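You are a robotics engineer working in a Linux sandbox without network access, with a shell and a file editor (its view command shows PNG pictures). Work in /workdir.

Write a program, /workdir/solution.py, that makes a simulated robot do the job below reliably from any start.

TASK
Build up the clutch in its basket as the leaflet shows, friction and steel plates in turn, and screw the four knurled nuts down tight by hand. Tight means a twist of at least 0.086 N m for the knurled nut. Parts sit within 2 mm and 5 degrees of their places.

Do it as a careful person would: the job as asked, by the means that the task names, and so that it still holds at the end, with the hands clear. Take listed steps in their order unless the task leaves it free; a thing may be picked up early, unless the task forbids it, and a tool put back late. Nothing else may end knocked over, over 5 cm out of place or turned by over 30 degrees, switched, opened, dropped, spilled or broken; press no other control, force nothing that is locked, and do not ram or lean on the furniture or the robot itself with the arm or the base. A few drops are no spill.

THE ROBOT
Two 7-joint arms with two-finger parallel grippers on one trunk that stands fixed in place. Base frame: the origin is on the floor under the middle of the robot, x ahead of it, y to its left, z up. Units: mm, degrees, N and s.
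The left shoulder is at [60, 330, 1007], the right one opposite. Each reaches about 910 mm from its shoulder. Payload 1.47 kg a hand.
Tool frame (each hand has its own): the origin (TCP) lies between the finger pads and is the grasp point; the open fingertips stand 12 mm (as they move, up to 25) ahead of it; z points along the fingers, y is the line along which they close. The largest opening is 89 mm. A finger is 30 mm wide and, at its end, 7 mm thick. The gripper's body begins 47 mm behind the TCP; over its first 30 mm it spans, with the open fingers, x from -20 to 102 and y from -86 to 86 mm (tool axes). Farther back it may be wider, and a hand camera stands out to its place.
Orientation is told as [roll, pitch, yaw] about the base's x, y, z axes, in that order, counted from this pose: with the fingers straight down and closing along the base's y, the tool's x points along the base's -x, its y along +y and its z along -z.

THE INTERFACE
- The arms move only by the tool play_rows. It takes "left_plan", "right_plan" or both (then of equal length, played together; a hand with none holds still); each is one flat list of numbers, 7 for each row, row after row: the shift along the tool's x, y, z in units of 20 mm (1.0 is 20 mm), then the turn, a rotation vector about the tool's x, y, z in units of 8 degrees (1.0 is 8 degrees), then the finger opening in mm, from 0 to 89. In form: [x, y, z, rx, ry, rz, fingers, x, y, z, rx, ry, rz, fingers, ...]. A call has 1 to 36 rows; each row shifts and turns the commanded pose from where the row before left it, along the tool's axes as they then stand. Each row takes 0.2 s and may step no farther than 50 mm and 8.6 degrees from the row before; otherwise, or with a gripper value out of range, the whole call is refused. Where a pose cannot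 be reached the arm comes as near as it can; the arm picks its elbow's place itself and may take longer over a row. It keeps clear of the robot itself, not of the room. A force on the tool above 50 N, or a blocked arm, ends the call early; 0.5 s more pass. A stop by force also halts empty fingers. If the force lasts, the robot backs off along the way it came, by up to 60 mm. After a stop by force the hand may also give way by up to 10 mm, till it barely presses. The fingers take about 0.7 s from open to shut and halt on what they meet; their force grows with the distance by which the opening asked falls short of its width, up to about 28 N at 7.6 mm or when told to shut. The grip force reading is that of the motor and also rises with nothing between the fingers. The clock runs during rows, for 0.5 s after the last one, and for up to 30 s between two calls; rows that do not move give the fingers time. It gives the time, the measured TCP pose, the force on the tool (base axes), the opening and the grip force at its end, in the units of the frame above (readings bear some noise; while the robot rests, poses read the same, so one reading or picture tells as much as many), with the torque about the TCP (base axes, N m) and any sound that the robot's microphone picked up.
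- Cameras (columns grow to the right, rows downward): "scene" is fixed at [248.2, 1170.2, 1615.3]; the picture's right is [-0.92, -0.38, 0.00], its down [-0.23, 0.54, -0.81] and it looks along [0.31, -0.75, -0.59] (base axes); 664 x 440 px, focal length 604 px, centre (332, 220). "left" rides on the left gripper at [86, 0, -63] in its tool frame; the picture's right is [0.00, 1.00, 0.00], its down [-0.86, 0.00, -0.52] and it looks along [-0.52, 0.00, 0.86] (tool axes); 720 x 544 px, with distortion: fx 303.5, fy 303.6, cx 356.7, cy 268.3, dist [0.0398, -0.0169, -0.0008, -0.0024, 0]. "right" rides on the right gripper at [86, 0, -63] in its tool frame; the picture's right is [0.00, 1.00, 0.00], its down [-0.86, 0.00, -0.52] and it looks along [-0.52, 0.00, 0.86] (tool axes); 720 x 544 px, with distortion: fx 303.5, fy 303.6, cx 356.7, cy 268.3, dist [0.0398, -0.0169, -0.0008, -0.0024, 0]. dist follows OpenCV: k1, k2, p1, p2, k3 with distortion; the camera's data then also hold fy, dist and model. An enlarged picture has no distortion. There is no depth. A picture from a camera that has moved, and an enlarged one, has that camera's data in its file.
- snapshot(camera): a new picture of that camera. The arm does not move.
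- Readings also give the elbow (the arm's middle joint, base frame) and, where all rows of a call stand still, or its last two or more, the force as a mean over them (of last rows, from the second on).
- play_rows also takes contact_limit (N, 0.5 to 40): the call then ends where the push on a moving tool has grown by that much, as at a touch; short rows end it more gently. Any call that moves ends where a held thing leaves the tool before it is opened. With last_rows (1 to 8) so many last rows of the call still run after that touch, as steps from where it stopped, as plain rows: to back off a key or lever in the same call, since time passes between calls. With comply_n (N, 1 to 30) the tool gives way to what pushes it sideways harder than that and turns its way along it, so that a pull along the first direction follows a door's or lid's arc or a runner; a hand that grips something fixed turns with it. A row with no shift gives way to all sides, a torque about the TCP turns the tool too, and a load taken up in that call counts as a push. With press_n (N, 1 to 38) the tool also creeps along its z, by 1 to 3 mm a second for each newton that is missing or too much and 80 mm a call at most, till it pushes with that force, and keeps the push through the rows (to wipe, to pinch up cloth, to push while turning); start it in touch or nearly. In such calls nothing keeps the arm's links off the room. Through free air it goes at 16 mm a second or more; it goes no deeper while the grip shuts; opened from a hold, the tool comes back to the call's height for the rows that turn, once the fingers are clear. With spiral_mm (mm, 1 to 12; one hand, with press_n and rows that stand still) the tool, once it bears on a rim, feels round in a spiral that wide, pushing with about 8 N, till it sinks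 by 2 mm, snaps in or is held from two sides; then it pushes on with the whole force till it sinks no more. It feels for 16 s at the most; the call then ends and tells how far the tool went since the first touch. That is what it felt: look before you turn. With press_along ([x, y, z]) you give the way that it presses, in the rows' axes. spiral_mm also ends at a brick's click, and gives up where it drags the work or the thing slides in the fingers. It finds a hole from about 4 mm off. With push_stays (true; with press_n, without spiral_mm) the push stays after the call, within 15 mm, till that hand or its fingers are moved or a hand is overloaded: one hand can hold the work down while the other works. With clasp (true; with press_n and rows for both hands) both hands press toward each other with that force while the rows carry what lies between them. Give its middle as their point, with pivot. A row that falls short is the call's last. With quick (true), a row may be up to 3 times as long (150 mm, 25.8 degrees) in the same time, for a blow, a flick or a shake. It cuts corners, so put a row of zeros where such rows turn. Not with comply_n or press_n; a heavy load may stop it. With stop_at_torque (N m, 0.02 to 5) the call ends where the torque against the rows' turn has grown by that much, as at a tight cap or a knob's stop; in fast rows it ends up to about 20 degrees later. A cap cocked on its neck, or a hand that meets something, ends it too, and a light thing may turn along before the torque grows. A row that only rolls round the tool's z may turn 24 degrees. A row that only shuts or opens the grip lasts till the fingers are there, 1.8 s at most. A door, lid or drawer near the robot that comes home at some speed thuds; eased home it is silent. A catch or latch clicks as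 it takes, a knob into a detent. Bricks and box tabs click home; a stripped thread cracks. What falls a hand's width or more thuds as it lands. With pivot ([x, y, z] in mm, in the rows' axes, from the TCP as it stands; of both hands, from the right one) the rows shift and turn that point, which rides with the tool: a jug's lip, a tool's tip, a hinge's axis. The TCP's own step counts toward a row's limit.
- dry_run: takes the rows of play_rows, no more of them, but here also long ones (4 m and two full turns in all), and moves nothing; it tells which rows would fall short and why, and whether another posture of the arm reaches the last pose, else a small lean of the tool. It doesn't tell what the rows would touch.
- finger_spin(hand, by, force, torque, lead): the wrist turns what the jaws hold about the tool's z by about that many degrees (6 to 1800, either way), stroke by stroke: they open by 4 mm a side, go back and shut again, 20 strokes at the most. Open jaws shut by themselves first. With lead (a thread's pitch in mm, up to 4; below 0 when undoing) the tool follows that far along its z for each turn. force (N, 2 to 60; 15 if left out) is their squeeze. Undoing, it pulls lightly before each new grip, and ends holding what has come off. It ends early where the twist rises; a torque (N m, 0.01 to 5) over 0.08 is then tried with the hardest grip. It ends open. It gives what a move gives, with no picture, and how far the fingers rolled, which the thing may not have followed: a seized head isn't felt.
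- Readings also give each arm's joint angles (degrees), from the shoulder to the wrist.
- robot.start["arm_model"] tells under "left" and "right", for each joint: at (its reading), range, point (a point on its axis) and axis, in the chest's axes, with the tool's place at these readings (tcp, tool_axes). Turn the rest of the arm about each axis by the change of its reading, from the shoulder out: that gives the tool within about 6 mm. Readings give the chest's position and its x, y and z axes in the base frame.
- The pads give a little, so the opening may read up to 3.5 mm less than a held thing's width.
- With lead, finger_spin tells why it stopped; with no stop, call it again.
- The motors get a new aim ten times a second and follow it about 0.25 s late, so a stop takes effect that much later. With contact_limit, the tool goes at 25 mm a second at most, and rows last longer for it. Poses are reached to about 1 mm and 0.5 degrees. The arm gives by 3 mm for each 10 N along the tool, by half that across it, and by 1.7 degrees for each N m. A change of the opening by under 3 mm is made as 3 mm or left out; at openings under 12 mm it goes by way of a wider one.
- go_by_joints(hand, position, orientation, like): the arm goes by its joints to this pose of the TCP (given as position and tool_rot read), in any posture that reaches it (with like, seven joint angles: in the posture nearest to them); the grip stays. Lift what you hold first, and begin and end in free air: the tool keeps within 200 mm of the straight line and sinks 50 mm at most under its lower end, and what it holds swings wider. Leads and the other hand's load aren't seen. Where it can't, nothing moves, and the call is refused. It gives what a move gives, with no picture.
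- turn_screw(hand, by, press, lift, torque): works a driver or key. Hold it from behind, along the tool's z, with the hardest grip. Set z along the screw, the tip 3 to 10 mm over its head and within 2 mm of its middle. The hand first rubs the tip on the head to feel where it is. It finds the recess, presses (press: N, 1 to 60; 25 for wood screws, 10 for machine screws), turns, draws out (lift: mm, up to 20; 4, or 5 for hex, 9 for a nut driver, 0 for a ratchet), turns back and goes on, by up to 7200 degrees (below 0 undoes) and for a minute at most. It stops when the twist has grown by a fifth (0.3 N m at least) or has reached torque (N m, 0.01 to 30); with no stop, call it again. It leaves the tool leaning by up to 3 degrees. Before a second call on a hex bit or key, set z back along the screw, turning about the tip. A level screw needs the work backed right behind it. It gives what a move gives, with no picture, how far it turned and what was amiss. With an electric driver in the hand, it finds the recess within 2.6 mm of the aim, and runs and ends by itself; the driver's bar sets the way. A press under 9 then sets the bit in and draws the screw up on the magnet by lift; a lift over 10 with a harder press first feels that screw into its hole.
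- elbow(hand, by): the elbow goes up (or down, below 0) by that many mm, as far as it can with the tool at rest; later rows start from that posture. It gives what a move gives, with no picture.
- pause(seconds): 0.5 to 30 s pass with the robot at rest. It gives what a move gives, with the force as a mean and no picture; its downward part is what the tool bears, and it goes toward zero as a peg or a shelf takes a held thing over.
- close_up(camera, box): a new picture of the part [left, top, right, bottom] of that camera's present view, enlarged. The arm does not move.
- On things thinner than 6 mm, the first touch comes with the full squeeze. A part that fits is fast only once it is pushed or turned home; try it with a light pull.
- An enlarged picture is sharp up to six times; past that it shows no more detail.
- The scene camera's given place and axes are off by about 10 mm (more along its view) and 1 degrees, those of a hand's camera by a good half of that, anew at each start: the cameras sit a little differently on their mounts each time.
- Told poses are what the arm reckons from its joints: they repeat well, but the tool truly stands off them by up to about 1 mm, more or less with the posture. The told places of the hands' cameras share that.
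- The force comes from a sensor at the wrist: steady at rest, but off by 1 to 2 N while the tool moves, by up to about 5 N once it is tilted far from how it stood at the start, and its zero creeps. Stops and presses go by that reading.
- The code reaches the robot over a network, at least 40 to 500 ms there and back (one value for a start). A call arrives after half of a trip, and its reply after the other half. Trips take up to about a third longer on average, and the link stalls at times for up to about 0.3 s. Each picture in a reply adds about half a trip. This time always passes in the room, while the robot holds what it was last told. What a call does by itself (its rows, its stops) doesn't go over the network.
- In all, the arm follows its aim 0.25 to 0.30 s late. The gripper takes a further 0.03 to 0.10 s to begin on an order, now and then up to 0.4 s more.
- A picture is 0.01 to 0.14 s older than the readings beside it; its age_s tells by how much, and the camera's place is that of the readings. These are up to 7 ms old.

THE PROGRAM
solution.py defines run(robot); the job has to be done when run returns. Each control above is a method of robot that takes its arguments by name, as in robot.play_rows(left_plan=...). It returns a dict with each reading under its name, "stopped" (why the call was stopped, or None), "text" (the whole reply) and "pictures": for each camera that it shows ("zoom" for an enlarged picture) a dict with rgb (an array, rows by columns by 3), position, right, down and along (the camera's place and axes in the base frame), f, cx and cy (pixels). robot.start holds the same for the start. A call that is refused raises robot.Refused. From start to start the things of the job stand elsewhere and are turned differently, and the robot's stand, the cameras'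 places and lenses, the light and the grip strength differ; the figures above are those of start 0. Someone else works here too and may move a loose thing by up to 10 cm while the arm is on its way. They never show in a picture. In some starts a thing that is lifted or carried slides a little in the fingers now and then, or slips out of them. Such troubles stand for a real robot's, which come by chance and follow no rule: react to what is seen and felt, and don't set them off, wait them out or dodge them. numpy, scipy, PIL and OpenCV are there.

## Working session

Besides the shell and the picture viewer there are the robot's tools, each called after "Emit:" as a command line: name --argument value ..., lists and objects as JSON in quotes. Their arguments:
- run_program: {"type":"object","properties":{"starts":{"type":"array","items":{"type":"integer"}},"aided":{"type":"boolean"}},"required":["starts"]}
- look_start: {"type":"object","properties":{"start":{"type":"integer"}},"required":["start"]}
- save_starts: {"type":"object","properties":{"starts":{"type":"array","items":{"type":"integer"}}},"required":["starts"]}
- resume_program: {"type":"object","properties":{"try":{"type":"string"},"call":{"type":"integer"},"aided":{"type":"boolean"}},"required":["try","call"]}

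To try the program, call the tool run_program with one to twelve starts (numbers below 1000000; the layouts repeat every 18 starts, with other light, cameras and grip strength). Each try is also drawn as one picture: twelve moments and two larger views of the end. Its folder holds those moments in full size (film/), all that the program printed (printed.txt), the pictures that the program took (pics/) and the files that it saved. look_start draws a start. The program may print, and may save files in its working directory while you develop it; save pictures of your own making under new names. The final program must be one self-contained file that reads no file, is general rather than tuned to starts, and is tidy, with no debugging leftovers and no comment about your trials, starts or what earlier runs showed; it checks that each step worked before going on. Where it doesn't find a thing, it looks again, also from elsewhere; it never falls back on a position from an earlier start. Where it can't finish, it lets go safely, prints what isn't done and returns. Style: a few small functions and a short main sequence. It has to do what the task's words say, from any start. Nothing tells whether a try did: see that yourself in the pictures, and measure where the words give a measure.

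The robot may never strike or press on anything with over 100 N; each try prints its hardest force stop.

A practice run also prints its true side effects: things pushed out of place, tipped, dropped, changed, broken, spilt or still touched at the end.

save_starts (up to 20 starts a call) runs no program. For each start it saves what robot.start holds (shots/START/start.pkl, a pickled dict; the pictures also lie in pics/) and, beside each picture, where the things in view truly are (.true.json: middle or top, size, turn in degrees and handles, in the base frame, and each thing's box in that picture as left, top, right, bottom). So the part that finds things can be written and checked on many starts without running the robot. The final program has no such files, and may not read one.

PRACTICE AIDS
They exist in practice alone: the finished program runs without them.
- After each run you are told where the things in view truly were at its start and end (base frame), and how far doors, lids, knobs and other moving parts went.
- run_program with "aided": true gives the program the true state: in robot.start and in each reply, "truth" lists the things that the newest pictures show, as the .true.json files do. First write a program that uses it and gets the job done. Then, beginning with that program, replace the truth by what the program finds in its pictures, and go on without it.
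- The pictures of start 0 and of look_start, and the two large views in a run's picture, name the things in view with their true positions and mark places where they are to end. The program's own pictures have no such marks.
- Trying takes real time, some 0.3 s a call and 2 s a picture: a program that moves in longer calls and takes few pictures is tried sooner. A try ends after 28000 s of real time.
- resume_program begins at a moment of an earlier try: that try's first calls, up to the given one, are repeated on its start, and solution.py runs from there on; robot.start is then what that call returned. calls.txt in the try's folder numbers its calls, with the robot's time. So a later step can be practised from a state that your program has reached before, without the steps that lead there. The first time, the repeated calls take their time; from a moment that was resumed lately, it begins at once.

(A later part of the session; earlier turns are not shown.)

Emit:
run_program --starts '[12,13,14,15,17,18,19,20,21,22,26,27]' --aided true

```text
start 12: the program ran to its end; ended at 569 s after 311 calls; force stops 0; side effects: none; picture: runs/029_start12/film.png
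truly, at the start (base frame, mm): clutch hub middle [615.0, 223.0, 769.0], turned -70.0 degrees; friction plate middle [615.0, 368.0, 751.0], turned -74.0 degrees; steel plate middle [619.0, -69.0, 750.0], turned -90.0 degrees; friction plate middle [629.0, 508.0, 751.0], turned -74.0 degrees; steel plate middle [602.0, -208.0, 750.0], turned -76.0 degrees; friction plate middle [758.0, 353.0, 751.0], turned -74.0 degrees; steel plate middle [762.0, -87.0, 750.0], turned -62.0 degrees; friction plate middle [773.0, 492.0, 751.0], turned -74.0 degrees; pressure plate middle [745.0, -226.0, 760.0], turned -87.0 degrees; clutch lifter middle [594.0, 79.0, 755.0], turned -90.0 degrees; clutch spring middle [594.0, 39.0, 770.0], turned -90.0 degrees; clutch spring middle [638.0, 119.0, 770.0], turned -90.0 degrees; clutch spring middle [638.0, 79.0, 770.0], turned -90.0 degrees; clutch spring middle [638.0, 39.0, 770.0], turned -90.0 degrees; knurled nut middle [550.0, 119.0, 765.0], turned -180.0 degrees; knurled nut middle [550.0, 79.0, 765.0], turned -180.0 degrees
truly, at the end (base frame, mm): clutch hub middle [785.0, 160.0, 805.0], turned -90.0 degrees; friction plate middle [785.0, 160.0, 782.0], turned -45.0 degrees; steel plate middle [785.0, 160.0, 784.0], turned -90.0 degrees; friction plate middle [785.0, 160.0, 787.0], turned -45.0 degrees; steel plate middle [524.0, -369.0, 741.0], turned -60.0 degrees; friction plate middle [785.0, 159.0, 792.0], turned -45.0 degrees; steel plate middle [785.0, 160.0, 789.0], turned -61.0 degrees; friction plate middle [773.0, 492.0, 751.0], turned -74.0 degrees; pressure plate middle [745.0, -226.0, 760.0], turned -87.0 degrees; clutch lifter middle [594.0, 79.0, 755.0], turned -90.0 degrees; clutch spring middle [594.0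, 39.0, 770.0], turned -90.0 degrees; clutch spring middle [638.0, 119.0, 770.0], turned -90.0 degrees; clutch spring middle [638.0, 79.0, 770.0], turned -90.0 degrees; clutch spring middle [638.0, 39.0, 770.0], turned -90.0 degrees; knurled nut middle [550.0, 119.0, 765.0], turned -180.0 degrees; knurled nut middle [550.0, 79.0, 765.0], turned -180.0 degrees
Trying again: the steel plate is no longer held as it was taken.
Trying again: the steel plate is no longer held as it was taken.
Trying again: the steel plate is no longer held as it was taken.
Trying again: the steel plate is no longer held as it was taken.
Not done: plate 6 (steel plate) and all after it, because the steel plate could not be seated.

start 13: the program ran to its end; ended at 703 s after 469 calls; force stops 0; side effects: clutch nut is still touched; picture: runs/029_start13/film.png
truly, at the start (base frame, mm): clutch hub middle [615.0, 223.0, 769.0], turned -70.0 degrees; friction plate middle [618.0, 368.0, 751.0], turned -71.0 degrees; steel plate middle [608.0, -86.0, 750.0], turned -75.0 degrees; friction plate middle [626.0, 508.0, 751.0], turned -71.0 degrees; steel plate middle [627.0, -225.0, 750.0], turned -61.0 degrees; friction plate middle [761.0, 359.0, 751.0], turned -71.0 degrees; steel plate middle [751.0, -67.0, 750.0], turned -47.0 degrees; friction plate middle [770.0, 498.0, 751.0], turned -71.0 degrees; pressure plate middle [770.0, -206.0, 760.0], turned -72.0 degrees; clutch lifter middle [592.0, 87.0, 755.0], turned -90.0 degrees; clutch spring middle [592.0, 47.0, 770.0], turned -90.0 degrees; clutch spring middle [637.0, 127.0, 770.0], turned -90.0 degrees; clutch spring middle [636.0, 87.0, 770.0], turned -90.0 degrees; clutch spring middle [636.0,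 47.0, 770.0], turned -90.0 degrees; knurled nut middle [549.0, 127.0, 765.0], turned 180.0 degrees; knurled nut middle [548.0, 87.0, 765.0], turned 180.0 degrees
truly, at the end (base frame, mm): clutch hub middle [785.0, 160.0, 805.0], turned -89.0 degrees; friction plate middle [785.0, 160.0, 782.0], turned -91.0 degrees; friction plate middle [785.0, 160.0, 787.0], turned -91.0 degrees; friction plate middle [785.0, 160.0, 792.0], turned -90.0 degrees; friction plate middle [785.0, 160.0, 797.0], turned -91.0 degrees; pressure plate middle [785.0, 160.0, 810.0], turned -90.0 degrees; clutch spring middle [804.0, 144.0, 816.0], turned -93.0 degrees; clutch spring middle [768.0, 179.0, 816.0], turned -92.0 degrees; clutch spring middle [768.0, 144.0, 816.0], turned -93.0 degrees; clutch spring middle [802.0, 180.0, 816.0], turned -89.0 degrees; knurled nut middle [803.0, 143.0, 839.0], turned -180.0 degrees; knurled nut middle [548.0, 87.0, 765.0], turned 180.0 degrees; knurled nut middle [548.0, 47.0, 765.0], turned 180.0 degrees; knurled nut middle [593.0, 127.0, 765.0], turned 180.0 degrees; clutch leaflet middle [1005.0, 254.0, 873.0], turned -97.0 degrees; rusty damper bush middle [655.0, -361.0, 807.0], turned 10.0 degrees
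Trying again: the left arm was stopped on its way.
Trying again: the fingers did not close on the spring.
^^^^^^^^^^^^^^^^^^^^^^^^
  File "solution.py", line 977, in g
    r = f(**kw); STATE['calls'] += 1; STATE['clock'] = r.get('clock', STATE['clock'])
           ~~~~~~~~~~~~^^
Refused: row 1 steps farther than a row can; nothing moved

start 14: the program ran to its end; ended at 1712 s after 889 calls; force stops 0; side effects: none; picture: runs/029_start14/film.png
truly, at the start (base frame, mm): clutch hub middle [631.0, 213.0, 769.0], turned -77.0 degrees; friction plate middle [624.0, 365.0, 751.0], turned -66.0 degrees; steel plate middle [602.0, -83.0, 750.0], turned -75.0 degrees; friction plate middle [620.0, 505.0, 751.0], turned -66.0 degrees; steel plate middle [621.0, -222.0, 750.0], turned -61.0 degrees; friction plate middle [768.0, 369.0, 751.0], turned -66.0 degrees; steel plate middle [744.0, -63.0, 750.0], turned -47.0 degrees; friction plate middle [764.0, 509.0, 751.0], turned -66.0 degrees; pressure plate middle [764.0, -202.0, 760.0], turned -72.0 degrees; clutch lifter middle [587.0, 78.0, 755.0], turned -88.0 degrees; clutch spring middle [589.0, 38.0, 770.0], turned -88.0 degrees; clutch spring middle [630.0, 119.0, 770.0], turned -88.0 degrees; clutch spring middle [631.0, 79.0, 770.0], turned -88.0 degrees; clutch spring middle [633.0, 39.0, 770.0], turned -88.0 degrees; knurled nut middle [542.0, 116.0, 765.0], turned -178.0 degrees; knurled nut middle [543.0, 76.0, 765.0], turned -178.0 degrees
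truly, at the end (base frame, mm): clutch hub middle [785.0, 160.0, 805.0], turned -92.0 degrees; friction plate middle [785.0, 160.0, 782.0], turned -46.0 degrees; friction plate middle [785.0, 160.0, 786.0], turned -46.0 degrees; friction plate middle [785.0, 160.0, 791.0], turned -46.0 degrees; friction plate middle [785.0, 160.0, 796.0], turned -45.0 degrees; pressure plate middle [785.0, 159.0, 809.0], turned -91.0 degrees; clutch lifter middle [588.0, 76.0, 755.0], turned -88.0 degrees; clutch spring middle [803.0, 142.0, 815.0], turned -94.0 degrees; clutch spring middle [769.0, 176.0, 815.0], turned -95.0 degrees; clutch spring middle [802.0, 176.0, 815.0], turned -92.0 degrees; clutch spring middle [767.0, 142.0, 815.0], turned -98.0 degrees; knurled nut middle [767.0, 142.0, 834.0], turned 96.0 degrees; knurled nut middle [802.0, 141.0, 834.0], turned 109.0 degrees; knurled nut middle [803.0, 177.0, 834.0], turned 95.0 degrees; knurled nut middle [768.0, 178.0, 834.0], turned 99.0 degrees; sprocket carrier middle [685.0, -390.0, 829.0], turned -90.0 degrees
Trying again: the fingers did not close on the lifter.

start 15: the program ran to its end; ended at 1468 s after 814 calls; force stops 0; side effects: none; picture: runs/029_start15/film.png
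truly, at the start (base frame, mm): clutch hub middle [626.0, 222.0, 769.0], turned -84.0 degrees; friction plate middle [624.0, 368.0, 751.0], turned -69.0 degrees; steel plate middle [640.0, -56.0, 750.0], turned -91.0 degrees; friction plate middle [628.0, 508.0, 751.0], turned -69.0 degrees; steel plate middle [620.0, -194.0, 750.0], turned -77.0 degrees; friction plate middle [768.0, 364.0, 751.0], turned -69.0 degrees; steel plate middle [783.0, -76.0, 750.0], turned -63.0 degrees; friction plate middle [772.0, 504.0, 751.0], turned -69.0 degrees; pressure plate middle [763.0, -215.0, 760.0], turned -88.0 degrees; clutch lifter middle [609.0, 80.0, 755.0], turned -93.0 degrees; clutch spring middle [607.0, 40.0, 770.0], turned -93.0 degrees; clutch spring middle [655.0, 118.0, 770.0], turned -93.0 degrees; clutch spring middle [653.0, 78.0, 770.0], turned -93.0 degrees; clutch spring middle [651.0, 38.0, 770.0], turned -93.0 degrees; knurled nut middle [567.0, 122.0, 765.0], turned 177.0 degrees; knurled nut middle [565.0, 82.0, 765.0], turned 177.0 degrees
truly, at the end (base frame, mm): clutch hub middle [785.0, 160.0, 805.0], turned -92.0 degrees; friction plate middle [785.0, 160.0, 782.0], turned -91.0 degrees; friction plate middle [785.0, 160.0, 786.0], turned -91.0 degrees; friction plate middle [785.0, 160.0, 791.0], turned -91.0 degrees; friction plate middle [785.0, 160.0, 796.0], turned -91.0 degrees; pressure plate middle [786.0, 160.0, 809.0], turned -91.0 degrees; clutch spring middle [803.0, 142.0, 815.0], turned -93.0 degrees; clutch spring middle [767.0, 178.0, 815.0], turned -94.0 degrees; clutch spring middle [803.0, 177.0, 815.0], turned -94.0 degrees; clutch spring middle [767.0, 143.0, 815.0], turned -95.0 degrees; knurled nut middle [802.0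, 141.0, 834.0], turned 104.0 degrees; knurled nut middle [768.0, 178.0, 834.0], turned 86.0 degrees; knurled nut middle [803.0, 177.0, 834.0], turned 86.0 degrees; knurled nut middle [767.0, 142.0, 834.0], turned 86.0 degrees; sprocket carrier middle [685.0, -390.0, 829.0], turned -90.0 degrees; plate rest middle [698.0, 436.0, 744.0], turned -91.0 degrees

start 17: the program ran to its end; ended at 1172 s after 596 calls; force stops 0; side effects: clutch nut is still touched; picture: runs/029_start17/film.png
truly, at the start (base frame, mm): clutch hub middle [640.0, 225.0, 769.0], turned -85.0 degrees; friction plate middle [621.0, 369.0, 751.0], turned -67.0 degrees; steel plate middle [591.0, -73.0, 750.0], turned -83.0 degrees; friction plate middle [621.0, 509.0, 751.0], turned -67.0 degrees; steel plate middle [591.0, -213.0, 750.0], turned -69.0 degrees; friction plate middle [765.0, 370.0, 751.0], turned -67.0 degrees; steel plate middle [735.0, -73.0, 750.0], turned -55.0 degrees; friction plate middle [765.0, 510.0, 751.0], turned -67.0 degrees; pressure plate middle [735.0, -213.0, 760.0], turned -80.0 degrees; clutch lifter middle [612.0, 78.0, 755.0], turned -89.0 degrees; clutch spring middle [613.0, 38.0, 770.0], turned -89.0 degrees; clutch spring middle [655.0, 119.0, 770.0], turned -89.0 degrees; clutch spring middle [656.0, 79.0, 770.0], turned -89.0 degrees; clutch spring middle [657.0, 39.0, 770.0], turned -89.0 degrees; knurled nut middle [567.0, 118.0, 765.0], turned -179.0 degrees; knurled nut middle [568.0, 78.0, 765.0], turned -179.0 degrees
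truly, at the end (base frame, mm): clutch hub middle [785.0, 159.0, 805.0], turned -91.0 degrees; friction plate middle [785.0, 160.0, 782.0], turned -46.0 degrees; friction plate middle [785.0, 160.0, 787.0], turned -45.0 degrees; friction plate middle [785.0, 160.0, 792.0], turned -45.0 degrees; friction plate middle [785.0, 160.0, 797.0], turned -45.0 degrees; pressure plate middle [786.0, 160.0, 809.0], turned -90.0 degrees; clutch spring middle [804.0, 142.0, 815.0], turned -92.0 degrees; clutch spring middle [768.0, 177.0, 815.0], turned -92.0 degrees; clutch spring middle [804.0, 176.0, 815.0], turned -90.0 degrees; clutch spring middle [769.0, 141.0, 815.0], turned -93.0 degrees; knurled nut middle [803.0, 142.0, 834.0], turned -166.0 degrees; knurled nut middle [768.0, 177.0, 834.0], turned 153.0 degrees; knurled nut middle [803.0, 177.0, 839.0], turned -179.0 degrees; knurled nut middle [611.0, 118.0, 765.0], turned -179.0 degrees; clutch leaflet middle [1011.0, 178.0, 873.0], turned -73.0 degrees; sprocket carrier middle [685.0, -390.0, 829.0], turned -90.0 degrees
^^^^^^^^^^^^^^^^^^^^^^^^
  File "solution.py", line 977, in g
    r = f(**kw); STATE['calls'] += 1; STATE['clock'] = r.get('clock', STATE['clock'])
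           ~~~~~~~~~~~~^^
Refused: row 1 steps farther than a row can; nothing moved

start 18: the program ran to its end; ended at 1580 s after 846 calls; force stops 0; side effects: none; picture: runs/029_start18/film.png
truly, at the start (base frame, mm): clutch hub middle [611.0, 217.0, 769.0], turned -83.0 degrees; friction plate middle [602.0, 371.0, 751.0], turned -72.0 degrees; steel plate middle [618.0, -57.0, 750.0], turned -90.0 degrees; friction plate middle [612.0, 510.0, 751.0], turned -72.0 degrees; steel plate middle [602.0, -196.0, 750.0], turned -76.0 degrees; friction plate middle [745.0, 360.0, 751.0], turned -72.0 degrees; steel plate middle [761.0, -74.0, 750.0], turned -62.0 degrees; friction plate middle [756.0, 500.0, 751.0], turned -72.0 degrees; pressure plate middle [745.0, -213.0, 760.0], turned -87.0 degrees; clutch lifter middle [653.0, 83.0, 755.0], turned -88.0 degrees; clutch spring middle [654.0, 43.0, 770.0], turned -88.0 degrees; clutch spring middle [695.0, 124.0, 770.0], turned -88.0 degrees; clutch spring middle [697.0, 84.0, 770.0], turned -88.0 degrees; clutch spring middle [698.0, 44.0, 770.0], turned -88.0 degrees; knurled nut middle [607.0, 121.0, 765.0], turned -178.0 degrees; knurled nut middle [609.0, 81.0, 765.0], turned -178.0 degrees
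truly, at the end (base frame, mm): clutch hub middle [785.0, 160.0, 805.0], turned -92.0 degrees; friction plate middle [785.0, 160.0, 782.0], turned -91.0 degrees; friction plate middle [785.0, 160.0, 786.0], turned -91.0 degrees; friction plate middle [785.0, 160.0, 791.0], turned -91.0 degrees; friction plate middle [785.0, 160.0, 796.0], turned -91.0 degrees; pressure plate middle [785.0, 160.0, 809.0], turned -91.0 degrees; clutch spring middle [803.0, 142.0, 815.0], turned -93.0 degrees; clutch spring middle [768.0, 178.0, 815.0], turned -94.0 degrees; clutch spring middle [803.0, 176.0, 815.0], turned -94.0 degrees; clutch spring middle [768.0, 143.0, 815.0], turned -96.0 degrees; knurled nut middle [802.0, 141.0, 834.0], turned 108.0 degrees; knurled nut middle [768.0, 178.0, 834.0], turned 91.0 degrees; knurled nut middle [803.0, 177.0, 834.0], turned 92.0 degrees; knurled nut middle [767.0, 142.0, 834.0], turned 92.0 degrees; rusty damper bush middle [655.0, -361.0, 807.0], turned 10.0 degrees; sprocket carrier middle [685.0, -390.0, 829.0], turned -90.0 degrees

start 19: the program ran to its end; ended at 1704 s after 813 calls; force stops 0; side effects: none; picture: runs/029_start19/film.png
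truly, at the start (base frame, mm): clutch hub middle [610.0, 224.0, 769.0], turned -74.0 degrees; friction plate middle [618.0, 362.0, 751.0], turned -68.0 degrees; steel plate middle [684.0, -59.0, 750.0], turned -102.0 degrees; friction plate middle [618.0, 502.0, 751.0], turned -68.0 degrees; steel plate middle [639.0, -192.0, 750.0], turned -88.0 degrees; friction plate middle [762.0, 362.0, 751.0], turned -68.0 degrees; steel plate middle [820.0, -105.0, 750.0], turned -74.0 degrees; friction plate middle [762.0, 502.0, 751.0], turned -68.0 degrees; pressure plate middle [776.0, -238.0, 760.0], turned -99.0 degrees; clutch lifter middle [638.0, 80.0, 755.0], turned -85.0 degrees; clutch spring middle [642.0, 40.0, 770.0], turned -85.0 degrees; clutch spring middle [678.0, 124.0, 770.0], turned -85.0 degrees; clutch spring middle [682.0, 84.0, 770.0], turned -85.0 degrees; clutch spring middle [686.0, 45.0, 770.0], turned -85.0 degrees; knurled nut middle [590.0, 116.0, 765.0], turned -175.0 degrees; knurled nut middle [594.0, 76.0, 765.0], turned -175.0 degrees
truly, at the end (base frame, mm): clutch hub middle [785.0, 160.0, 805.0], turned -91.0 degrees; friction plate middle [785.0, 160.0, 781.0], turned -46.0 degrees; friction plate middle [785.0, 159.0, 786.0], turned -45.0 degrees; friction plate middle [785.0, 160.0, 791.0], turned -45.0 degrees; friction plate middle [785.0, 160.0, 796.0], turned -91.0 degrees; pressure plate middle [785.0, 160.0, 809.0], turned -91.0 degrees; clutch spring middle [803.0, 142.0, 815.0], turned -92.0 degrees; clutch spring middle [768.0, 177.0, 815.0], turned -93.0 degrees; clutch spring middle [803.0, 177.0, 815.0], turned -92.0 degrees; clutch spring middle [768.0, 142.0, 815.0], turned -92.0 degrees; knurled nut middle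 [803.0, 142.0, 834.0], turned 113.0 degrees; knurled nut middle [768.0, 178.0, 834.0], turned 103.0 degrees; knurled nut middle [767.0, 142.0, 834.0], turned 100.0 degrees; knurled nut middle [803.0, 177.0, 834.0], turned 98.0 degrees; sprocket carrier middle [685.0, -390.0, 829.0], turned -90.0 degrees; plate rest middle [690.0, 432.0, 744.0], turned -90.0 degrees

start 20: the program ran to its end; ended at 1443 s after 804 calls; force stops 0; side effects: none; picture: runs/029_start20/film.png
truly, at the start (base frame, mm): clutch hub middle [608.0, 218.0, 769.0], turned -72.0 degrees; friction plate middle [618.0, 362.0, 751.0], turned -68.0 degrees; steel plate middle [644.0, -65.0, 750.0], turned -88.0 degrees; friction plate middle [618.0, 502.0, 751.0], turned -68.0 degrees; steel plate middle [632.0, -205.0, 750.0], turned -74.0 degrees; friction plate middle [762.0, 362.0, 751.0], turned -68.0 degrees; steel plate middle [788.0, -78.0, 750.0], turned -60.0 degrees; friction plate middle [762.0, 502.0, 751.0], turned -68.0 degrees; pressure plate middle [775.0, -218.0, 760.0], turned -85.0 degrees; clutch lifter middle [607.0, 71.0, 755.0], turned -90.0 degrees; clutch spring middle [607.0, 31.0, 770.0], turned -90.0 degrees; clutch spring middle [651.0, 111.0, 770.0], turned -90.0 degrees; clutch spring middle [651.0, 71.0, 770.0], turned -90.0 degrees; clutch spring middle [651.0, 31.0, 770.0], turned -90.0 degrees; knurled nut middle [563.0, 111.0, 765.0], turned -180.0 degrees; knurled nut middle [563.0, 71.0, 765.0], turned -180.0 degrees
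truly, at the end (base frame, mm): clutch hub middle [785.0, 160.0, 805.0], turned -92.0 degrees; friction plate middle [785.0, 160.0, 782.0], turned -91.0 degrees; friction plate middle [785.0, 160.0, 786.0], turned -46.0 degrees; friction plate middle [785.0, 160.0, 791.0], turned -90.0 degrees; friction plate middle [785.0, 160.0, 796.0], turned -46.0 degrees; pressure plate middle [785.0, 160.0, 809.0], turned -91.0 degrees; clutch spring middle [803.0, 142.0, 815.0], turned -93.0 degrees; clutch spring middle [769.0, 178.0, 815.0], turned -93.0 degrees; clutch spring middle [803.0, 176.0, 815.0], turned -93.0 degrees; clutch spring middle [767.0, 143.0, 815.0], turned -93.0 degrees; knurled nut middle [802.0, 141.0, 834.0], turned 106.0 degrees; knurled nut middle [768.0, 178.0, 834.0], turned 84.0 degrees; knurled nut middle [803.0, 177.0, 834.0], turned 87.0 degrees; knurled nut middle [767.0, 142.0, 834.0], turned 85.0 degrees; sprocket carrier middle [685.0, -390.0, 829.0], turned -90.0 degrees; plate rest middle [690.0, 432.0, 744.0], turned -90.0 degrees

start 21: the program ran to its end; ended at 76 s after 44 calls; force stops 0; side effects: none; picture: runs/029_start21/film.png
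truly, at the start (base frame, mm): clutch hub middle [604.0, 206.0, 769.0], turned -68.0 degrees; friction plate middle [612.0, 371.0, 751.0], turned -66.0 degrees; steel plate middle [656.0, -77.0, 750.0], turned -92.0 degrees; friction plate middle [609.0, 511.0, 751.0], turned -66.0 degrees; steel plate middle [634.0, -215.0, 750.0], turned -78.0 degrees; friction plate middle [756.0, 374.0, 751.0], turned -66.0 degrees; steel plate middle [798.0, -99.0, 750.0], turned -64.0 degrees; friction plate middle [753.0, 514.0, 751.0], turned -66.0 degrees; pressure plate middle [776.0, -237.0, 760.0], turned -89.0 degrees; clutch lifter middle [652.0, 64.0, 755.0], turned -87.0 degrees; clutch spring middle [654.0, 25.0, 770.0], turned -87.0 degrees; clutch spring middle [694.0, 107.0, 770.0], turned -87.0 degrees; clutch spring middle [696.0, 67.0, 770.0], turned -87.0 degrees; clutch spring middle [698.0, 27.0, 770.0], turned -87.0 degrees; knurled nut middle [606.0, 102.0, 765.0], turned -177.0 degrees; knurled nut middle [608.0, 62.0, 765.0], turned -177.0 degrees
truly, at the end (base frame, mm): clutch hub middle [604.0, 206.0, 769.0], turned -68.0 degrees; friction plate middle [612.0, 371.0, 751.0], turned -66.0 degrees; steel plate middle [656.0, -77.0, 750.0], turned -92.0 degrees; friction plate middle [609.0, 511.0, 751.0], turned -66.0 degrees; steel plate middle [634.0, -215.0, 750.0], turned -78.0 degrees; friction plate middle [756.0, 374.0, 751.0], turned -66.0 degrees; steel plate middle [798.0, -99.0, 750.0], turned -64.0 degrees; friction plate middle [753.0, 514.0, 751.0], turned -66.0 degrees; pressure plate middle [776.0, -237.0, 760.0], turned -89.0 degrees; clutch lifter middle [652.0, 64.0, 755.0], turned -87.0 degrees; clutch spring middle [654.0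, 25.0, 770.0], turned -87.0 degrees; clutch spring middle [694.0, 107.0, 770.0], turned -87.0 degrees; clutch spring middle [696.0, 67.0, 770.0], turned -87.0 degrees; clutch spring middle [698.0, 27.0, 770.0], turned -87.0 degrees; knurled nut middle [606.0, 102.0, 765.0], turned -177.0 degrees; knurled nut middle [608.0, 62.0, 765.0], turned -177.0 degrees
  basket = look_in(work, BASKET, work.basket, LEVEL, -45)
  File "solution.py", line 693, in look_in
    view = work.look_down(work.left, (guess @ part.middle)[:3], frame_size(part) - 20, heading + turn)
                                      ~~~~~~^~~~~~~~~~~~~
ValueError: matmul: Input operand 0 does not have enough dimensions (has 0, gufunc core with signature (n?,k),(k,m?)->(n?,m?) requires 1)

start 22: the program ran to its end; ended at 2289 s after 988 calls; force stops 0; side effects: none; picture: runs/029_start22/film.png
truly, at the start (base frame, mm): clutch hub middle [619.0, 213.0, 769.0], turned -75.0 degrees; friction plate middle [667.0, 366.0, 751.0], turned -64.0 degrees; steel plate middle [590.0, -79.0, 750.0], turned -80.0 degrees; friction plate middle [659.0, 506.0, 751.0], turned -64.0 degrees; steel plate middle [597.0, -219.0, 750.0], turned -66.0 degrees; friction plate middle [811.0, 374.0, 751.0], turned -64.0 degrees; steel plate middle [734.0, -72.0, 750.0], turned -52.0 degrees; friction plate middle [803.0, 514.0, 751.0], turned -64.0 degrees; pressure plate middle [741.0, -212.0, 760.0], turned -77.0 degrees; clutch lifter middle [599.0, 77.0, 755.0], turned -88.0 degrees; clutch spring middle [600.0, 37.0, 770.0], turned -88.0 degrees; clutch spring middle [642.0, 118.0, 770.0], turned -88.0 degrees; clutch spring middle [643.0, 78.0, 770.0], turned -88.0 degrees; clutch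 spring middle [644.0, 38.0, 770.0], turned -88.0 degrees; knurled nut middle [554.0, 115.0, 765.0], turned -178.0 degrees; knurled nut middle [555.0, 76.0, 765.0], turned -178.0 degrees
truly, at the end (base frame, mm): clutch hub middle [785.0, 160.0, 805.0], turned -92.0 degrees; friction plate middle [785.0, 160.0, 782.0], turned -46.0 degrees; friction plate middle [785.0, 160.0, 787.0], turned -45.0 degrees; friction plate middle [784.0, 160.0, 792.0], turned -45.0 degrees; friction plate middle [785.0, 160.0, 797.0], turned -45.0 degrees; pressure plate middle [785.0, 160.0, 809.0], turned -91.0 degrees; clutch spring middle [802.0, 142.0, 815.0], turned -94.0 degrees; clutch spring middle [768.0, 178.0, 815.0], turned -93.0 degrees; clutch spring middle [766.0, 143.0, 815.0], turned -83.0 degrees; clutch spring middle [803.0, 178.0, 815.0], turned -91.0 degrees; knurled nut middle [802.0, 142.0, 834.0], turned 173.0 degrees; knurled nut middle [554.0, 75.0, 765.0], turned -178.0 degrees; knurled nut middle [768.0, 178.0, 834.0], turned 116.0 degrees; knurled nut middle [803.0, 177.0, 834.0], turned 102.0 degrees; sprocket carrier middle [685.0, -390.0, 829.0], turned -90.0 degrees; plate rest middle [735.0, 440.0, 744.0], turned -87.0 degrees
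Trying again: the fingers did not close on the spring.
Trying again: no nut was found.
Trying again: no nut was found.
Trying again: no nut was found.
Trying again: no nut was found.
Trying again: no nut was found.
Trying again: no nut was found.
Trying again: no nut was found.
Trying again: no nut was found.
Not done: nut 4 and all after it, because a nut could not be started.

start 26: the program ran to its end; ended at 1520 s after 812 calls; force stops 0; side effects: none; picture: runs/029_start26/film.png
truly, at the start (base frame, mm): clutch hub middle [607.0, 218.0, 769.0], turned -72.0 degrees; friction plate middle [618.0, 362.0, 751.0], turned -68.0 degrees; steel plate middle [676.0, -61.0, 750.0], turned -101.0 degrees; friction plate middle [618.0, 502.0, 751.0], turned -68.0 degrees; steel plate middle [632.0, -194.0, 750.0], turned -87.0 degrees; friction plate middle [762.0, 362.0, 751.0], turned -68.0 degrees; steel plate middle [813.0, -106.0, 750.0], turned -73.0 degrees; friction plate middle [762.0, 502.0, 751.0], turned -68.0 degrees; pressure plate middle [769.0, -239.0, 760.0], turned -98.0 degrees; clutch lifter middle [620.0, 75.0, 755.0], turned -91.0 degrees; clutch spring middle [619.0, 35.0, 770.0], turned -91.0 degrees; clutch spring middle [665.0, 114.0, 770.0], turned -91.0 degrees; clutch spring middle [664.0, 74.0, 770.0], turned -91.0 degrees; clutch spring middle [663.0, 34.0, 770.0], turned -91.0 degrees; knurled nut middle [577.0, 116.0, 765.0], turned 179.0 degrees; knurled nut middle [576.0, 76.0, 765.0], turned 179.0 degrees
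truly, at the end (base frame, mm): clutch hub middle [785.0, 160.0, 805.0], turned -91.0 degrees; friction plate middle [785.0, 160.0, 781.0], turned -46.0 degrees; friction plate middle [785.0, 160.0, 786.0], turned -46.0 degrees; friction plate middle [785.0, 160.0, 791.0], turned -91.0 degrees; friction plate middle [785.0, 160.0, 796.0], turned -46.0 degrees; pressure plate middle [786.0, 160.0, 809.0], turned -91.0 degrees; clutch spring middle [803.0, 142.0, 815.0], turned -93.0 degrees; clutch spring middle [768.0, 178.0, 815.0], turned -93.0 degrees; clutch spring middle [803.0, 177.0, 815.0], turned -92.0 degrees; clutch spring middle [768.0, 143.0, 815.0], turned -96.0 degrees; knurled nut middle [803.0, 142.0, 834.0], turned 106.0 degrees; knurled nut middle [767.0, 142.0, 834.0], turned 76.0 degrees; knurled nut middle [768.0, 178.0, 834.0], turned 87.0 degrees; knurled nut middle [803.0, 177.0, 834.0], turned 86.0 degrees; sprocket carrier middle [685.0, -390.0, 829.0], turned -90.0 degrees; plate rest middle [690.0, 432.0, 744.0], turned -90.0 degrees
Trying again: the fingers did not close on the nut.

start 27: the program ran to its end; ended at 1559 s after 825 calls; force stops 0; side effects: none; picture: runs/029_start27/film.png
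truly, at the start (base frame, mm): clutch hub middle [615.0, 223.0, 769.0], turned -70.0 degrees; friction plate middle [611.0, 368.0, 751.0], turned -70.0 degrees; steel plate middle [637.0, -58.0, 750.0], turned -95.0 degrees; friction plate middle [617.0, 508.0, 751.0], turned -70.0 degrees; steel plate middle [608.0, -195.0, 750.0], turned -81.0 degrees; friction plate middle [755.0, 362.0, 751.0], turned -70.0 degrees; steel plate middle [778.0, -87.0, 750.0], turned -67.0 degrees; friction plate middle [761.0, 502.0, 751.0], turned -70.0 degrees; pressure plate middle [749.0, -224.0, 760.0], turned -92.0 degrees; clutch lifter middle [615.0, 88.0, 755.0], turned -90.0 degrees; clutch spring middle [615.0, 48.0, 770.0], turned -90.0 degrees; clutch spring middle [659.0, 128.0, 770.0], turned -90.0 degrees; clutch spring middle [659.0, 88.0, 770.0], turned -90.0 degrees; clutch spring middle [659.0, 48.0, 770.0], turned -90.0 degrees; knurled nut middle [571.0, 128.0, 765.0], turned 180.0 degrees; knurled nut middle [571.0, 88.0, 765.0], turned 180.0 degrees
truly, at the end (base frame, mm): clutch hub middle [785.0, 160.0, 805.0], turned -91.0 degrees; friction plate middle [785.0, 160.0, 782.0], turned -91.0 degrees; friction plate middle [785.0, 160.0, 786.0], turned -91.0 degrees; friction plate middle [785.0, 160.0, 791.0], turned -91.0 degrees; friction plate middle [785.0, 160.0, 796.0], turned -91.0 degrees; pressure plate middle [785.0, 160.0, 809.0], turned -91.0 degrees; clutch spring middle [803.0, 142.0, 815.0], turned -92.0 degrees; clutch spring middle [768.0, 177.0, 815.0], turned -93.0 degrees; clutch spring middle [803.0, 176.0, 815.0], turned -92.0 degrees; clutch spring middle [767.0, 142.0, 815.0], turned -92.0 degrees; knurled nut middle [802.0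, 141.0, 834.0], turned 107.0 degrees; knurled nut middle [768.0, 178.0, 834.0], turned 88.0 degrees; knurled nut middle [767.0, 142.0, 834.0], turned 86.0 degrees; knurled nut middle [803.0, 177.0, 834.0], turned 88.0 degrees; sprocket carrier middle [685.0, -390.0, 829.0], turned -90.0 degrees; damper bush middle [715.0, -361.0, 807.0], turned -90.0 degrees
Trying again: the left arm was stopped on its way.
```

```bash
cd /workdir; tail -qn1 runs/029_start*/log.txt; sed -n '/== plate 6/,$p' runs/029_start12/log.txt | cut -c1-250 | head -70
```

```text
[ 311  569.3] end real 767
[ 468  703.0] end real 1001
[ 889 1712.1] end real 4561
[ 814 1468.2] end real 4083
[ 595 1171.3] end real 2206
[ 846 1580.3] end real 4452
[ 813 1704.0] end real 4352
[ 804 1442.5] end real 3946
[  44   75.5] end real 161
[ 988 2289.0] end real 4562
[ 812 1519.7] end real 4297
[ 825 1559.2] end real 4269
[ 206  349.9] == plate 6 (steel plate) real 541
[ 209  356.9]   spot v52 basket []
[ 209  356.9]   spot v52 hub []
[ 209  356.9]   spot v52 friction plate []
[ 209  356.9]   spot v52 steel plate [[523, -367, 739]]
[ 209  356.9]   spot v52 pressure plate [[746, -225, 750]]
[ 209  356.9]   spot v52 spring [[641, 42, 758], [597, 42, 758], [644, 27, 758]]
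[ 209  356.9]   spot v52 nut [[553, 42, 758]]
[ 209  356.9]   spot v52 lifter [[736, -313, 742], [636, -312, 742]]
[ 212  368.4]   spot v53 basket []
[ 212  368.4]   spot v53 hub []
[ 212  368.4]   spot v53 friction plate [[773, 493, 748]]
[ 212  368.4]   spot v53 steel plate []
[ 212  368.4]   spot v53 pressure plate []
[ 212  368.4]   spot v53 spring []
[ 212  368.4]   spot v53 nut []
[ 212  368.4]   spot v53 lifter [[732, 507, 742], [730, 475, 742], [729, 482, 742], [739, 233, 742], [809, 505, 742], [750, 213, 742], [824, 233, 742]]
[ 214  377.4]   spot v54 basket [[785, 160, 777]]
[ 214  377.4]   spot v54 hub []
[ 214  377.4]   spot v54 friction plate []
[ 214  377.4]   spot v54 steel plate []
[ 214  377.4]   spot v54 pressure plate []
[ 214  377.4]   spot v54 spring [[594, 40, 758], [638, 80, 758], [638, 40, 758], [638, 120, 758], [602, 46, 758]]
[ 214  377.4]   spot v54 nut [[550, 40, 758], [550, 80, 758], [550, 120, 758], [594, 120, 758]]
[ 214  377.4]   spot v54 lifter [[594, 80, 742], [742, 222, 742], [827, 96, 742], [738, 97, 742]]
[ 217  387.7]   spot v55 steel plate [array([ 524.81, -368.18,  740.54,   -0.59,    0.  ]), array([ 524.81, -368.18,  740.54,   -0.59,    0.  ])] off [ 1.33 -1.34  1.56] [1.0, 1.0]
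[ 218  391.3]    r settle [1.0] -> None [ 523.4 -368.8  829.8    0.2    3.9] err [-0.04 -0.25  0.1 ] F [-0.5  0.2  0.3] w 44.0 0.1
[ 219  395.2]    r lower [63.0] -> -0.3 [ 523.4 -368.9  766.4    0.2    3.9] err [-0.08 -0.34 -0.26] F [-0.1  0.1  0.5] w 44.0 0.0
[ 221  398.0]    r jaws [63.0] -> 63.3 [ 523.  -368.   763.9   -0.3    4.4] err [-0.59  0.15  0.34] F [-0.9  0.5  1.5] w 63.3 0.0
[ 225  404.5] !! TROUBLE the steel plate is no longer held as it was taken
[ 226  404.5]   in_hand FAILED 56 [0.12, 0.11, 0.09] w 63.3 truth [785.0, 160.0, 789.0] yaw -61.0 tilt 0
[ 227  409.1]    r settle [1.0] -> None [ 523.  -368.3  831.    -0.1    4.1] err [-0.22 -0.05 -0.03] F [-0.3  0.3  0. ] w 63.3 0.1
[ 228  412.9]    r lower [64.6] -> 0.0 [ 523.2 -367.9  766.5   -0.1    4.1] err [0.01 0.31 0.03] F [-0.1  0.2  0.1] w 63.3 0.0
[ 230  415.7]    r jaws [49.0] -> 49.6 [ 524.2 -366.9  765.8   -0.1    4.1] err [0.69 1.31 2.32] F [-0.7  1.6  4.3] w 49.6 0.5
[ 234  422.2]   spot v57 steel plate [] off  [0.9, 0.9]
[ 236  424.8]   spot v58 steel plate [] off  [0.96, 0.96]
[ 238  428.1]   spot v59 steel plate [] off  [0.95, 0.95]
[ 241  433.5]   spot v60 steel plate [array([ 525.36, -372.98,  740.43,   -0.32,    0.  ]), array([ 525.36, -372.98,  740.32,   -7.34,    0.  ])] off [ 0.59 -4.79 -0.11] [1.0, 0.66]
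[ 242  436.5]    r settle [1.0] -> None [ 523.9 -372.9  829.1    0.1    4.1] err [-0.09  0.05 -0.19] F [-0.4  0.3  0. ] w 44.4 0.1
[ 243  440.3]    r lower [63.0] -> 0.0 [ 524.  -373.1  766.3    0.1    4.1] err [ 0.05 -0.19 -0.03] F [-0.3  0.2  0.1] w 44.0 0.1
[ 245  443.4]    r jaws [63.0] -> 63.3 [ 524.6 -373.1  765.2    0.2    4.5] err [ 0.55 -0.08  1.67] F [-0.4  0.1  0.2] w 63.3 0.1
[ 249  449.8] !! TROUBLE the steel plate is no longer held as it was taken
[ 250  449.8]   in_hand FAILED 61 [0.09, 0.09, 0.11] w 63.3 truth [785.0, 160.0, 789.0] yaw -61.0 tilt 0
[ 251  454.3]    r settle [1.0] -> None [ 524.   -372.6   830.6    -0.      4.01] err [-0.04  0.13 -0.19] F [0.1 0.1 0. ] w 63.3 0.0
[ 252  458.1]    r lower [64.6] -> -0.1 [ 524.1  -373.2   766.1    -0.      4.01] err [ 0.06 -0.47 -0.13] F [0.  0.1 0.1] w 63.3 0.1
[ 254  461.0]    r jaws [49.0] -> 49.6 [ 524.5 -374.8  765.7   -0.1    4.2] err [ 0.37 -1.78  2.17] F [ 0.  -1.3  4.9] w 49.6 0.6
[ 258  467.5]   spot v62 steel plate [] off  [0.95, 0.95]
[ 260  470.2]   spot v63 steel plate [] off  [0.95, 0.95]
[ 262  473.5]   spot v64 steel plate [] off  [0.96, 0.96]
[ 265  479.7]   spot v65 steel plate [array([ 525.25, -369.66,  740.5 ,   -0.51,    0.  ]), array([ 525.25, -369.66,  740.5 ,   -0.51,    0.  ])] off [-0.13  3.32  0.07] [1.0, 1.0]
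[ 266  482.6]    r settle [1.0] -> None [ 524.2 -369.8  829.3   -0.     4. ] err [ 0.09 -0.07 -0.08] F [-0.2  0.4 -0.2] w 44.0 0.0
[ 267  486.4]    r lower [63.0] -> -0.2 [ 523.9 -369.6  766.2   -0.     4. ] err [-0.2   0.09 -0.22] F [-0.2  0.3  0. ] w 44.0 0.1
[ 269  489.0]    r jaws [63.0] -> 63.3 [ 524.2 -369.6  764.     0.     4.3] err [0.2  0.1  0.49] F [-0.2  1.1  1.5] w 63.3 0.1
[ 273  495.5] !! TROUBLE the steel plate is no longer held as it was taken
[ 274  495.5]   in_hand FAILED 66 [0.1, 0.1, 0.09] w 63.3 truth [785.0, 160.0, 789.0] yaw -61.0 tilt 0
[ 275  500.1]    r settle [1.0] -> None [ 523.5 -370.   830.7    0.1    4.1] err [-0.19 -0.16 -0.14] F [-0.1  0.4 -0.1] w 63.3 0.0
[ 276  503.9]    r lower [64.6] -> 0.5 [ 523.6 -369.2  766.8    0.1    4.1] err [-0.06  0.61  0.52] F [-0.2  0.4 -0.2] w 63.3 0.1
[ 278  506.4]    r jaws [49.0] -> 49.2 [ 523.7 -369.2  764.5    0.1    4. ] err [-0.26  0.41  1.01] F [-0.9  0.8  1.1] w 49.2 0.1
[ 282  514.1]   spot v67 steel plate [] off  [0.97, 0.97]
[ 284  516.8]   spot v68 steel plate [] off  [0.96, 0.96]
[ 286  520.1]   spot v69 steel plate [] off  [0.94, 0.94]
[ 289  526.2]   spot v70 steel plate [array([ 525.07, -369.22,  740.42,   -0.66,    0.  ]), array([ 525.07, -369.22,  740.42,   -0.66,    0.  ])] off [-0.18  0.44 -0.08] [1.0, 1.0]
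[ 290  529.0]    r settle [1.0] -> None [ 524.2 -368.8  829.4    0.1    3.9] err [ 0.15  0.17 -0.04] F [ 0.2  0.3 -0.1] w 44.0 0.0
[ 291  532.8]    r lower [63.0] -> -0.1 [ 524.  -369.   766.3    0.1    3.9] err [-0.08 -0.03 -0.09] F [ 0.   0.2 -0.1] w 44.0 0.1
[ 293  535.5]    r jaws [63.0] -> 63.3 [ 523.  -369.1  764.     0.1    4.2] err [-0.77  0.17  0.44] F [0.  0.5 0.7] w 63.3 0.0
[ 297  542.1] !! TROUBLE the steel plate is no longer held as it was taken
[ 298  542.1]   in_hand FAILED 71 [0.09, 0.11, 0.08] w 63.3 truth [785.0, 160.0, 789.0] yaw -61.0 tilt 0
[ 299  546.8]    r settle [1.0] -> None [ 523.7 -369.4  831.1   -0.2    4.1] err [-0.02 -0.08  0.01] F [ 0.1  0.2 -0.2] w 63.3 0.1
[ 300  550.6]    r lower [64.6] -> -0.2 [ 523.3 -369.2  766.3   -0.2    4.1] err [-0.39  0.08 -0.23] F [ 0.1  0.3 -0.1] w 63.3 0.1
[ 302  553.5]    r jaws [49.0] -> 49.2 [ 523.5 -369.1  764.     0.1    4.3] err [-0.31  0.08  0.47] F [-0.4  0.6  1.2] w 49.2 0.3
```

```bash
cd /workdir; sed -n '/== the lifter/,/== the pressure/p' runs/029_start14/log.txt | cut -c1-250; echo; head -40 runs/029_start21/log.txt | cut -c1-250 | grep -v "^ "
```

```text
[ 254  402.1] == the lifter real 570
[ 256  405.2]   spot v60 lifter [array([586.61,  76.49, 742.42,   0.  ,   0.  ]), array([586.61,  76.49, 742.42,   0.  ,   0.  ])] off [-0.12 -0.77 -0.  ] [0.86, 0.84]
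[ 257  408.4]    l settle [1.0] -> None [576.7  86.1 832.1 -44.9   8.1] err [-0.06 -0.06 -0.04] F [0.4 0.2 0.2] w 24.3 0.1
[ 258  411.4]    l lower [43.1] -> -0.1 [576.2  86.2 788.9 -44.9   8.1] err [-0.49  0.03 -0.11] F [0.7 0.2 0.5] w 24.3 0.0
[ 260  413.8]    l jaws [0.0] -> 0.0 [577.6  86.1 789.9 -45.4   8.3] err [ 0.69 -0.13  3.81] F [0.2 1.1 4.9] w 0.0 18.6
[ 260  413.8] !! TROUBLE the fingers did not close on the lifter
[ 261  416.1]    l jaws [22.0] -> 22.1 [577.6  86.1 790.1 -45.4   8.3] err [ 0.69 -0.13  4.01] F [ 0.7  0.3 -0.1] w 22.1 0.1
[ 264  420.6]   spot v61 lifter [] off  [0.28, 0.22]
[ 266  423.1]   spot v62 lifter [] off  [0.33, 0.2]
[ 268  426.1]   spot v63 lifter [array([786.12, 157.32, 781.6 ,  -0.2 ,   0.  ])] off [ 1.82 -0.94  0.11] [0.36, 0.17]
[ 269  426.1]   TRUTH []
[ 269  426.1] == the pressure plate real 598

[   0    0.0] == finding the parts real 0
[   6   13.6]   spot v1 friction plate [[613, 513, 753], [617, 373, 752], [758, 516, 754], [761, 376, 754]]
[   8   15.7]   spot v2 friction plate [array([616.67, 373.06, 752.74, -21.08,   0.  ]), array([616.67, 373.06, 752.74, -21.08,   0.  ])] off [-0.15  0.23  0.75] [0.86, 0.86]
[  10   18.4]   spot v3 friction plate [array([616.17, 369.1 , 753.28, -21.05,   0.  ]), array([616.17, 369.1 , 753.28, -21.04,   0.  ])] off [ 0.8  -3.64  1.3 ] [0.83, 0.83]
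[  12   20.3]   spot v4 friction plate [array([617.05, 368.28, 751.63, -21.09,   0.  ]), array([617.06, 368.29, 751.63, -21.1 ,   0.  ])] off [ 1.92 -4.09 -0.36] [0.81, 0.81]
[  14   23.0]   spot v5 friction plate [array([617.14, 373.38, 751.88, -21.11,   0.  ]), array([617.14, 373.38, 751.88, -21.11,   0.  ])] off [ 0.17  0.7  -0.11] [0.86, 0.86]
[  16   25.7]   spot v6 friction plate [array([614.19, 376.7 , 751.83, -21.04,   0.  ]), array([614.19, 376.7 , 751.82, -21.04,   0.  ])] off [-3.77  2.74 -0.16] [0.81, 0.81]
[  18   27.8]   spot v7 friction plate [array([612.88, 375.68, 753.14, -21.05,   0.  ]), array([612.88, 375.68, 753.14, -21.05,   0.  ])] off [-4.62  1.32  1.15] [0.87, 0.87]
[  20   30.5]   spot v8 friction plate [array([615.61, 373.08, 753.57, -21.07,   0.  ]), array([615.61, 373.09, 753.58, -21.07,   0.  ])] off [-1.15 -0.13  1.58] [0.83, 0.83]
[  20   30.5]    find_mount [ 2.67  2.06  6.23 -0.37 -0.14  0.27] [611.28 370.99 748.47 -21.36   0.  ] 0.83
[  23   35.4]   spot v9 steel plate [[654, -79, 736], [633, -217, 736], [796, -101, 738]]
[  25   37.5]   spot v10 steel plate [array([ 632.04, -217.34,  735.11,   12.17,    0.  ]), array([ 632.04, -217.34,  735.11,   12.18,    0.  ])] off [-1.06 -0.15 -0.53] [0.98, 0.98]
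[  27   40.3]   spot v11 steel plate [array([ 629.36, -214.04,  735.19,   12.15,    0.  ]), array([ 629.36, -214.04,  735.19,   12.16,    0.  ])] off [-2.98  3.64 -0.45] [0.86, 0.86]
[  29   42.2]   spot v12 steel plate [array([ 627.47, -211.82,  736.13,   12.3 ,    0.  ])] off [-4.37  6.21  0.49] [0.92, 0.1]
[  31   44.9]   spot v13 steel plate [array([ 627.43, -217.11,  736.56,   12.3 ,    0.  ])] off [-5.52  1.04  0.92] [0.83, 0.12]
[  33   47.7]   spot v14 steel plate [array([ 632.28, -220.48,  736.25,   12.14,    0.  ]), array([ 632.28, -220.48,  736.25,   12.15,    0.  ])] off [-1.48 -3.27  0.61] [0.86, 0.86]
[  35   49.8]   spot v15 steel plate [array([ 634.7 , -218.06,  734.81,   12.15,    0.  ]), array([ 634.7 , -218.06,  734.81,   12.15,    0.  ])] off [ 1.39 -1.41 -0.83] [0.86, 0.86]
[  37   52.5]   spot v16 steel plate [array([ 631.48, -217.19,  734.95,   12.25,    0.  ]), array([ 631.48, -217.19,  734.95,   12.25,    0.  ])] off [-1.57  0.11 -0.69] [0.85, 0.85]
[  37   52.5]    find_mount [ -3.18  -1.45 -13.08  -0.64  -0.05   0.14] [ 634.03 -213.87  748.37   12.04    0.  ] 0.88
[  39   55.4]   spot v17 basket []
[  39   55.4]   spot v17 hub []
[  39   55.4]   spot v17 friction plate []
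[  39   55.4]   spot v17 steel plate [[656, -75, 749], [634, -214, 748], [798, -98, 748]]
[  39   55.4]   spot v17 pressure plate [[776, -236, 749]]
[  39   55.4]   spot v17 spring [[698, 28, 757], [655, 26, 757], [698, 16, 757]]
[  39   55.4]   spot v17 nut [[610, 24, 757]]
[  39   55.4]   spot v17 lifter [[736, -312, 742], [636, -312, 742]]
[  42   66.2]   spot v18 basket []
[  42   66.2]   spot v18 hub [[603, 206, 739]]
[  42   66.2]   spot v18 friction plate [[608, 511, 748], [611, 371, 747], [752, 514, 748], [755, 374, 748]]
[  42   66.2]   spot v18 steel plate [[603, 207, 742]]
[  42   66.2]   spot v18 pressure plate []
[  42   66.2]   spot v18 spring []
[  42   66.2]   spot v18 nut []
[  42   66.2]   spot v18 lifter [[654, 362, 742], [611, 329, 742], [748, 331, 742], [600, 210, 742], [738, 232, 742], [653, 387, 742], [821, 232, 742], [787, 492, 742], [789, 396, 742], [569, 368, 742]]
[  44   75.5]   spot v19 basket []
[  44   75.5]   spot v19 hub [[604, 207, 740]]
[  44   75.5]   spot v19 friction plate []
[  44   75.5]   spot v19 steel plate [[655, -77, 748], [604, 206, 742]]
[  44   75.5]   spot v19 pressure plate []
```

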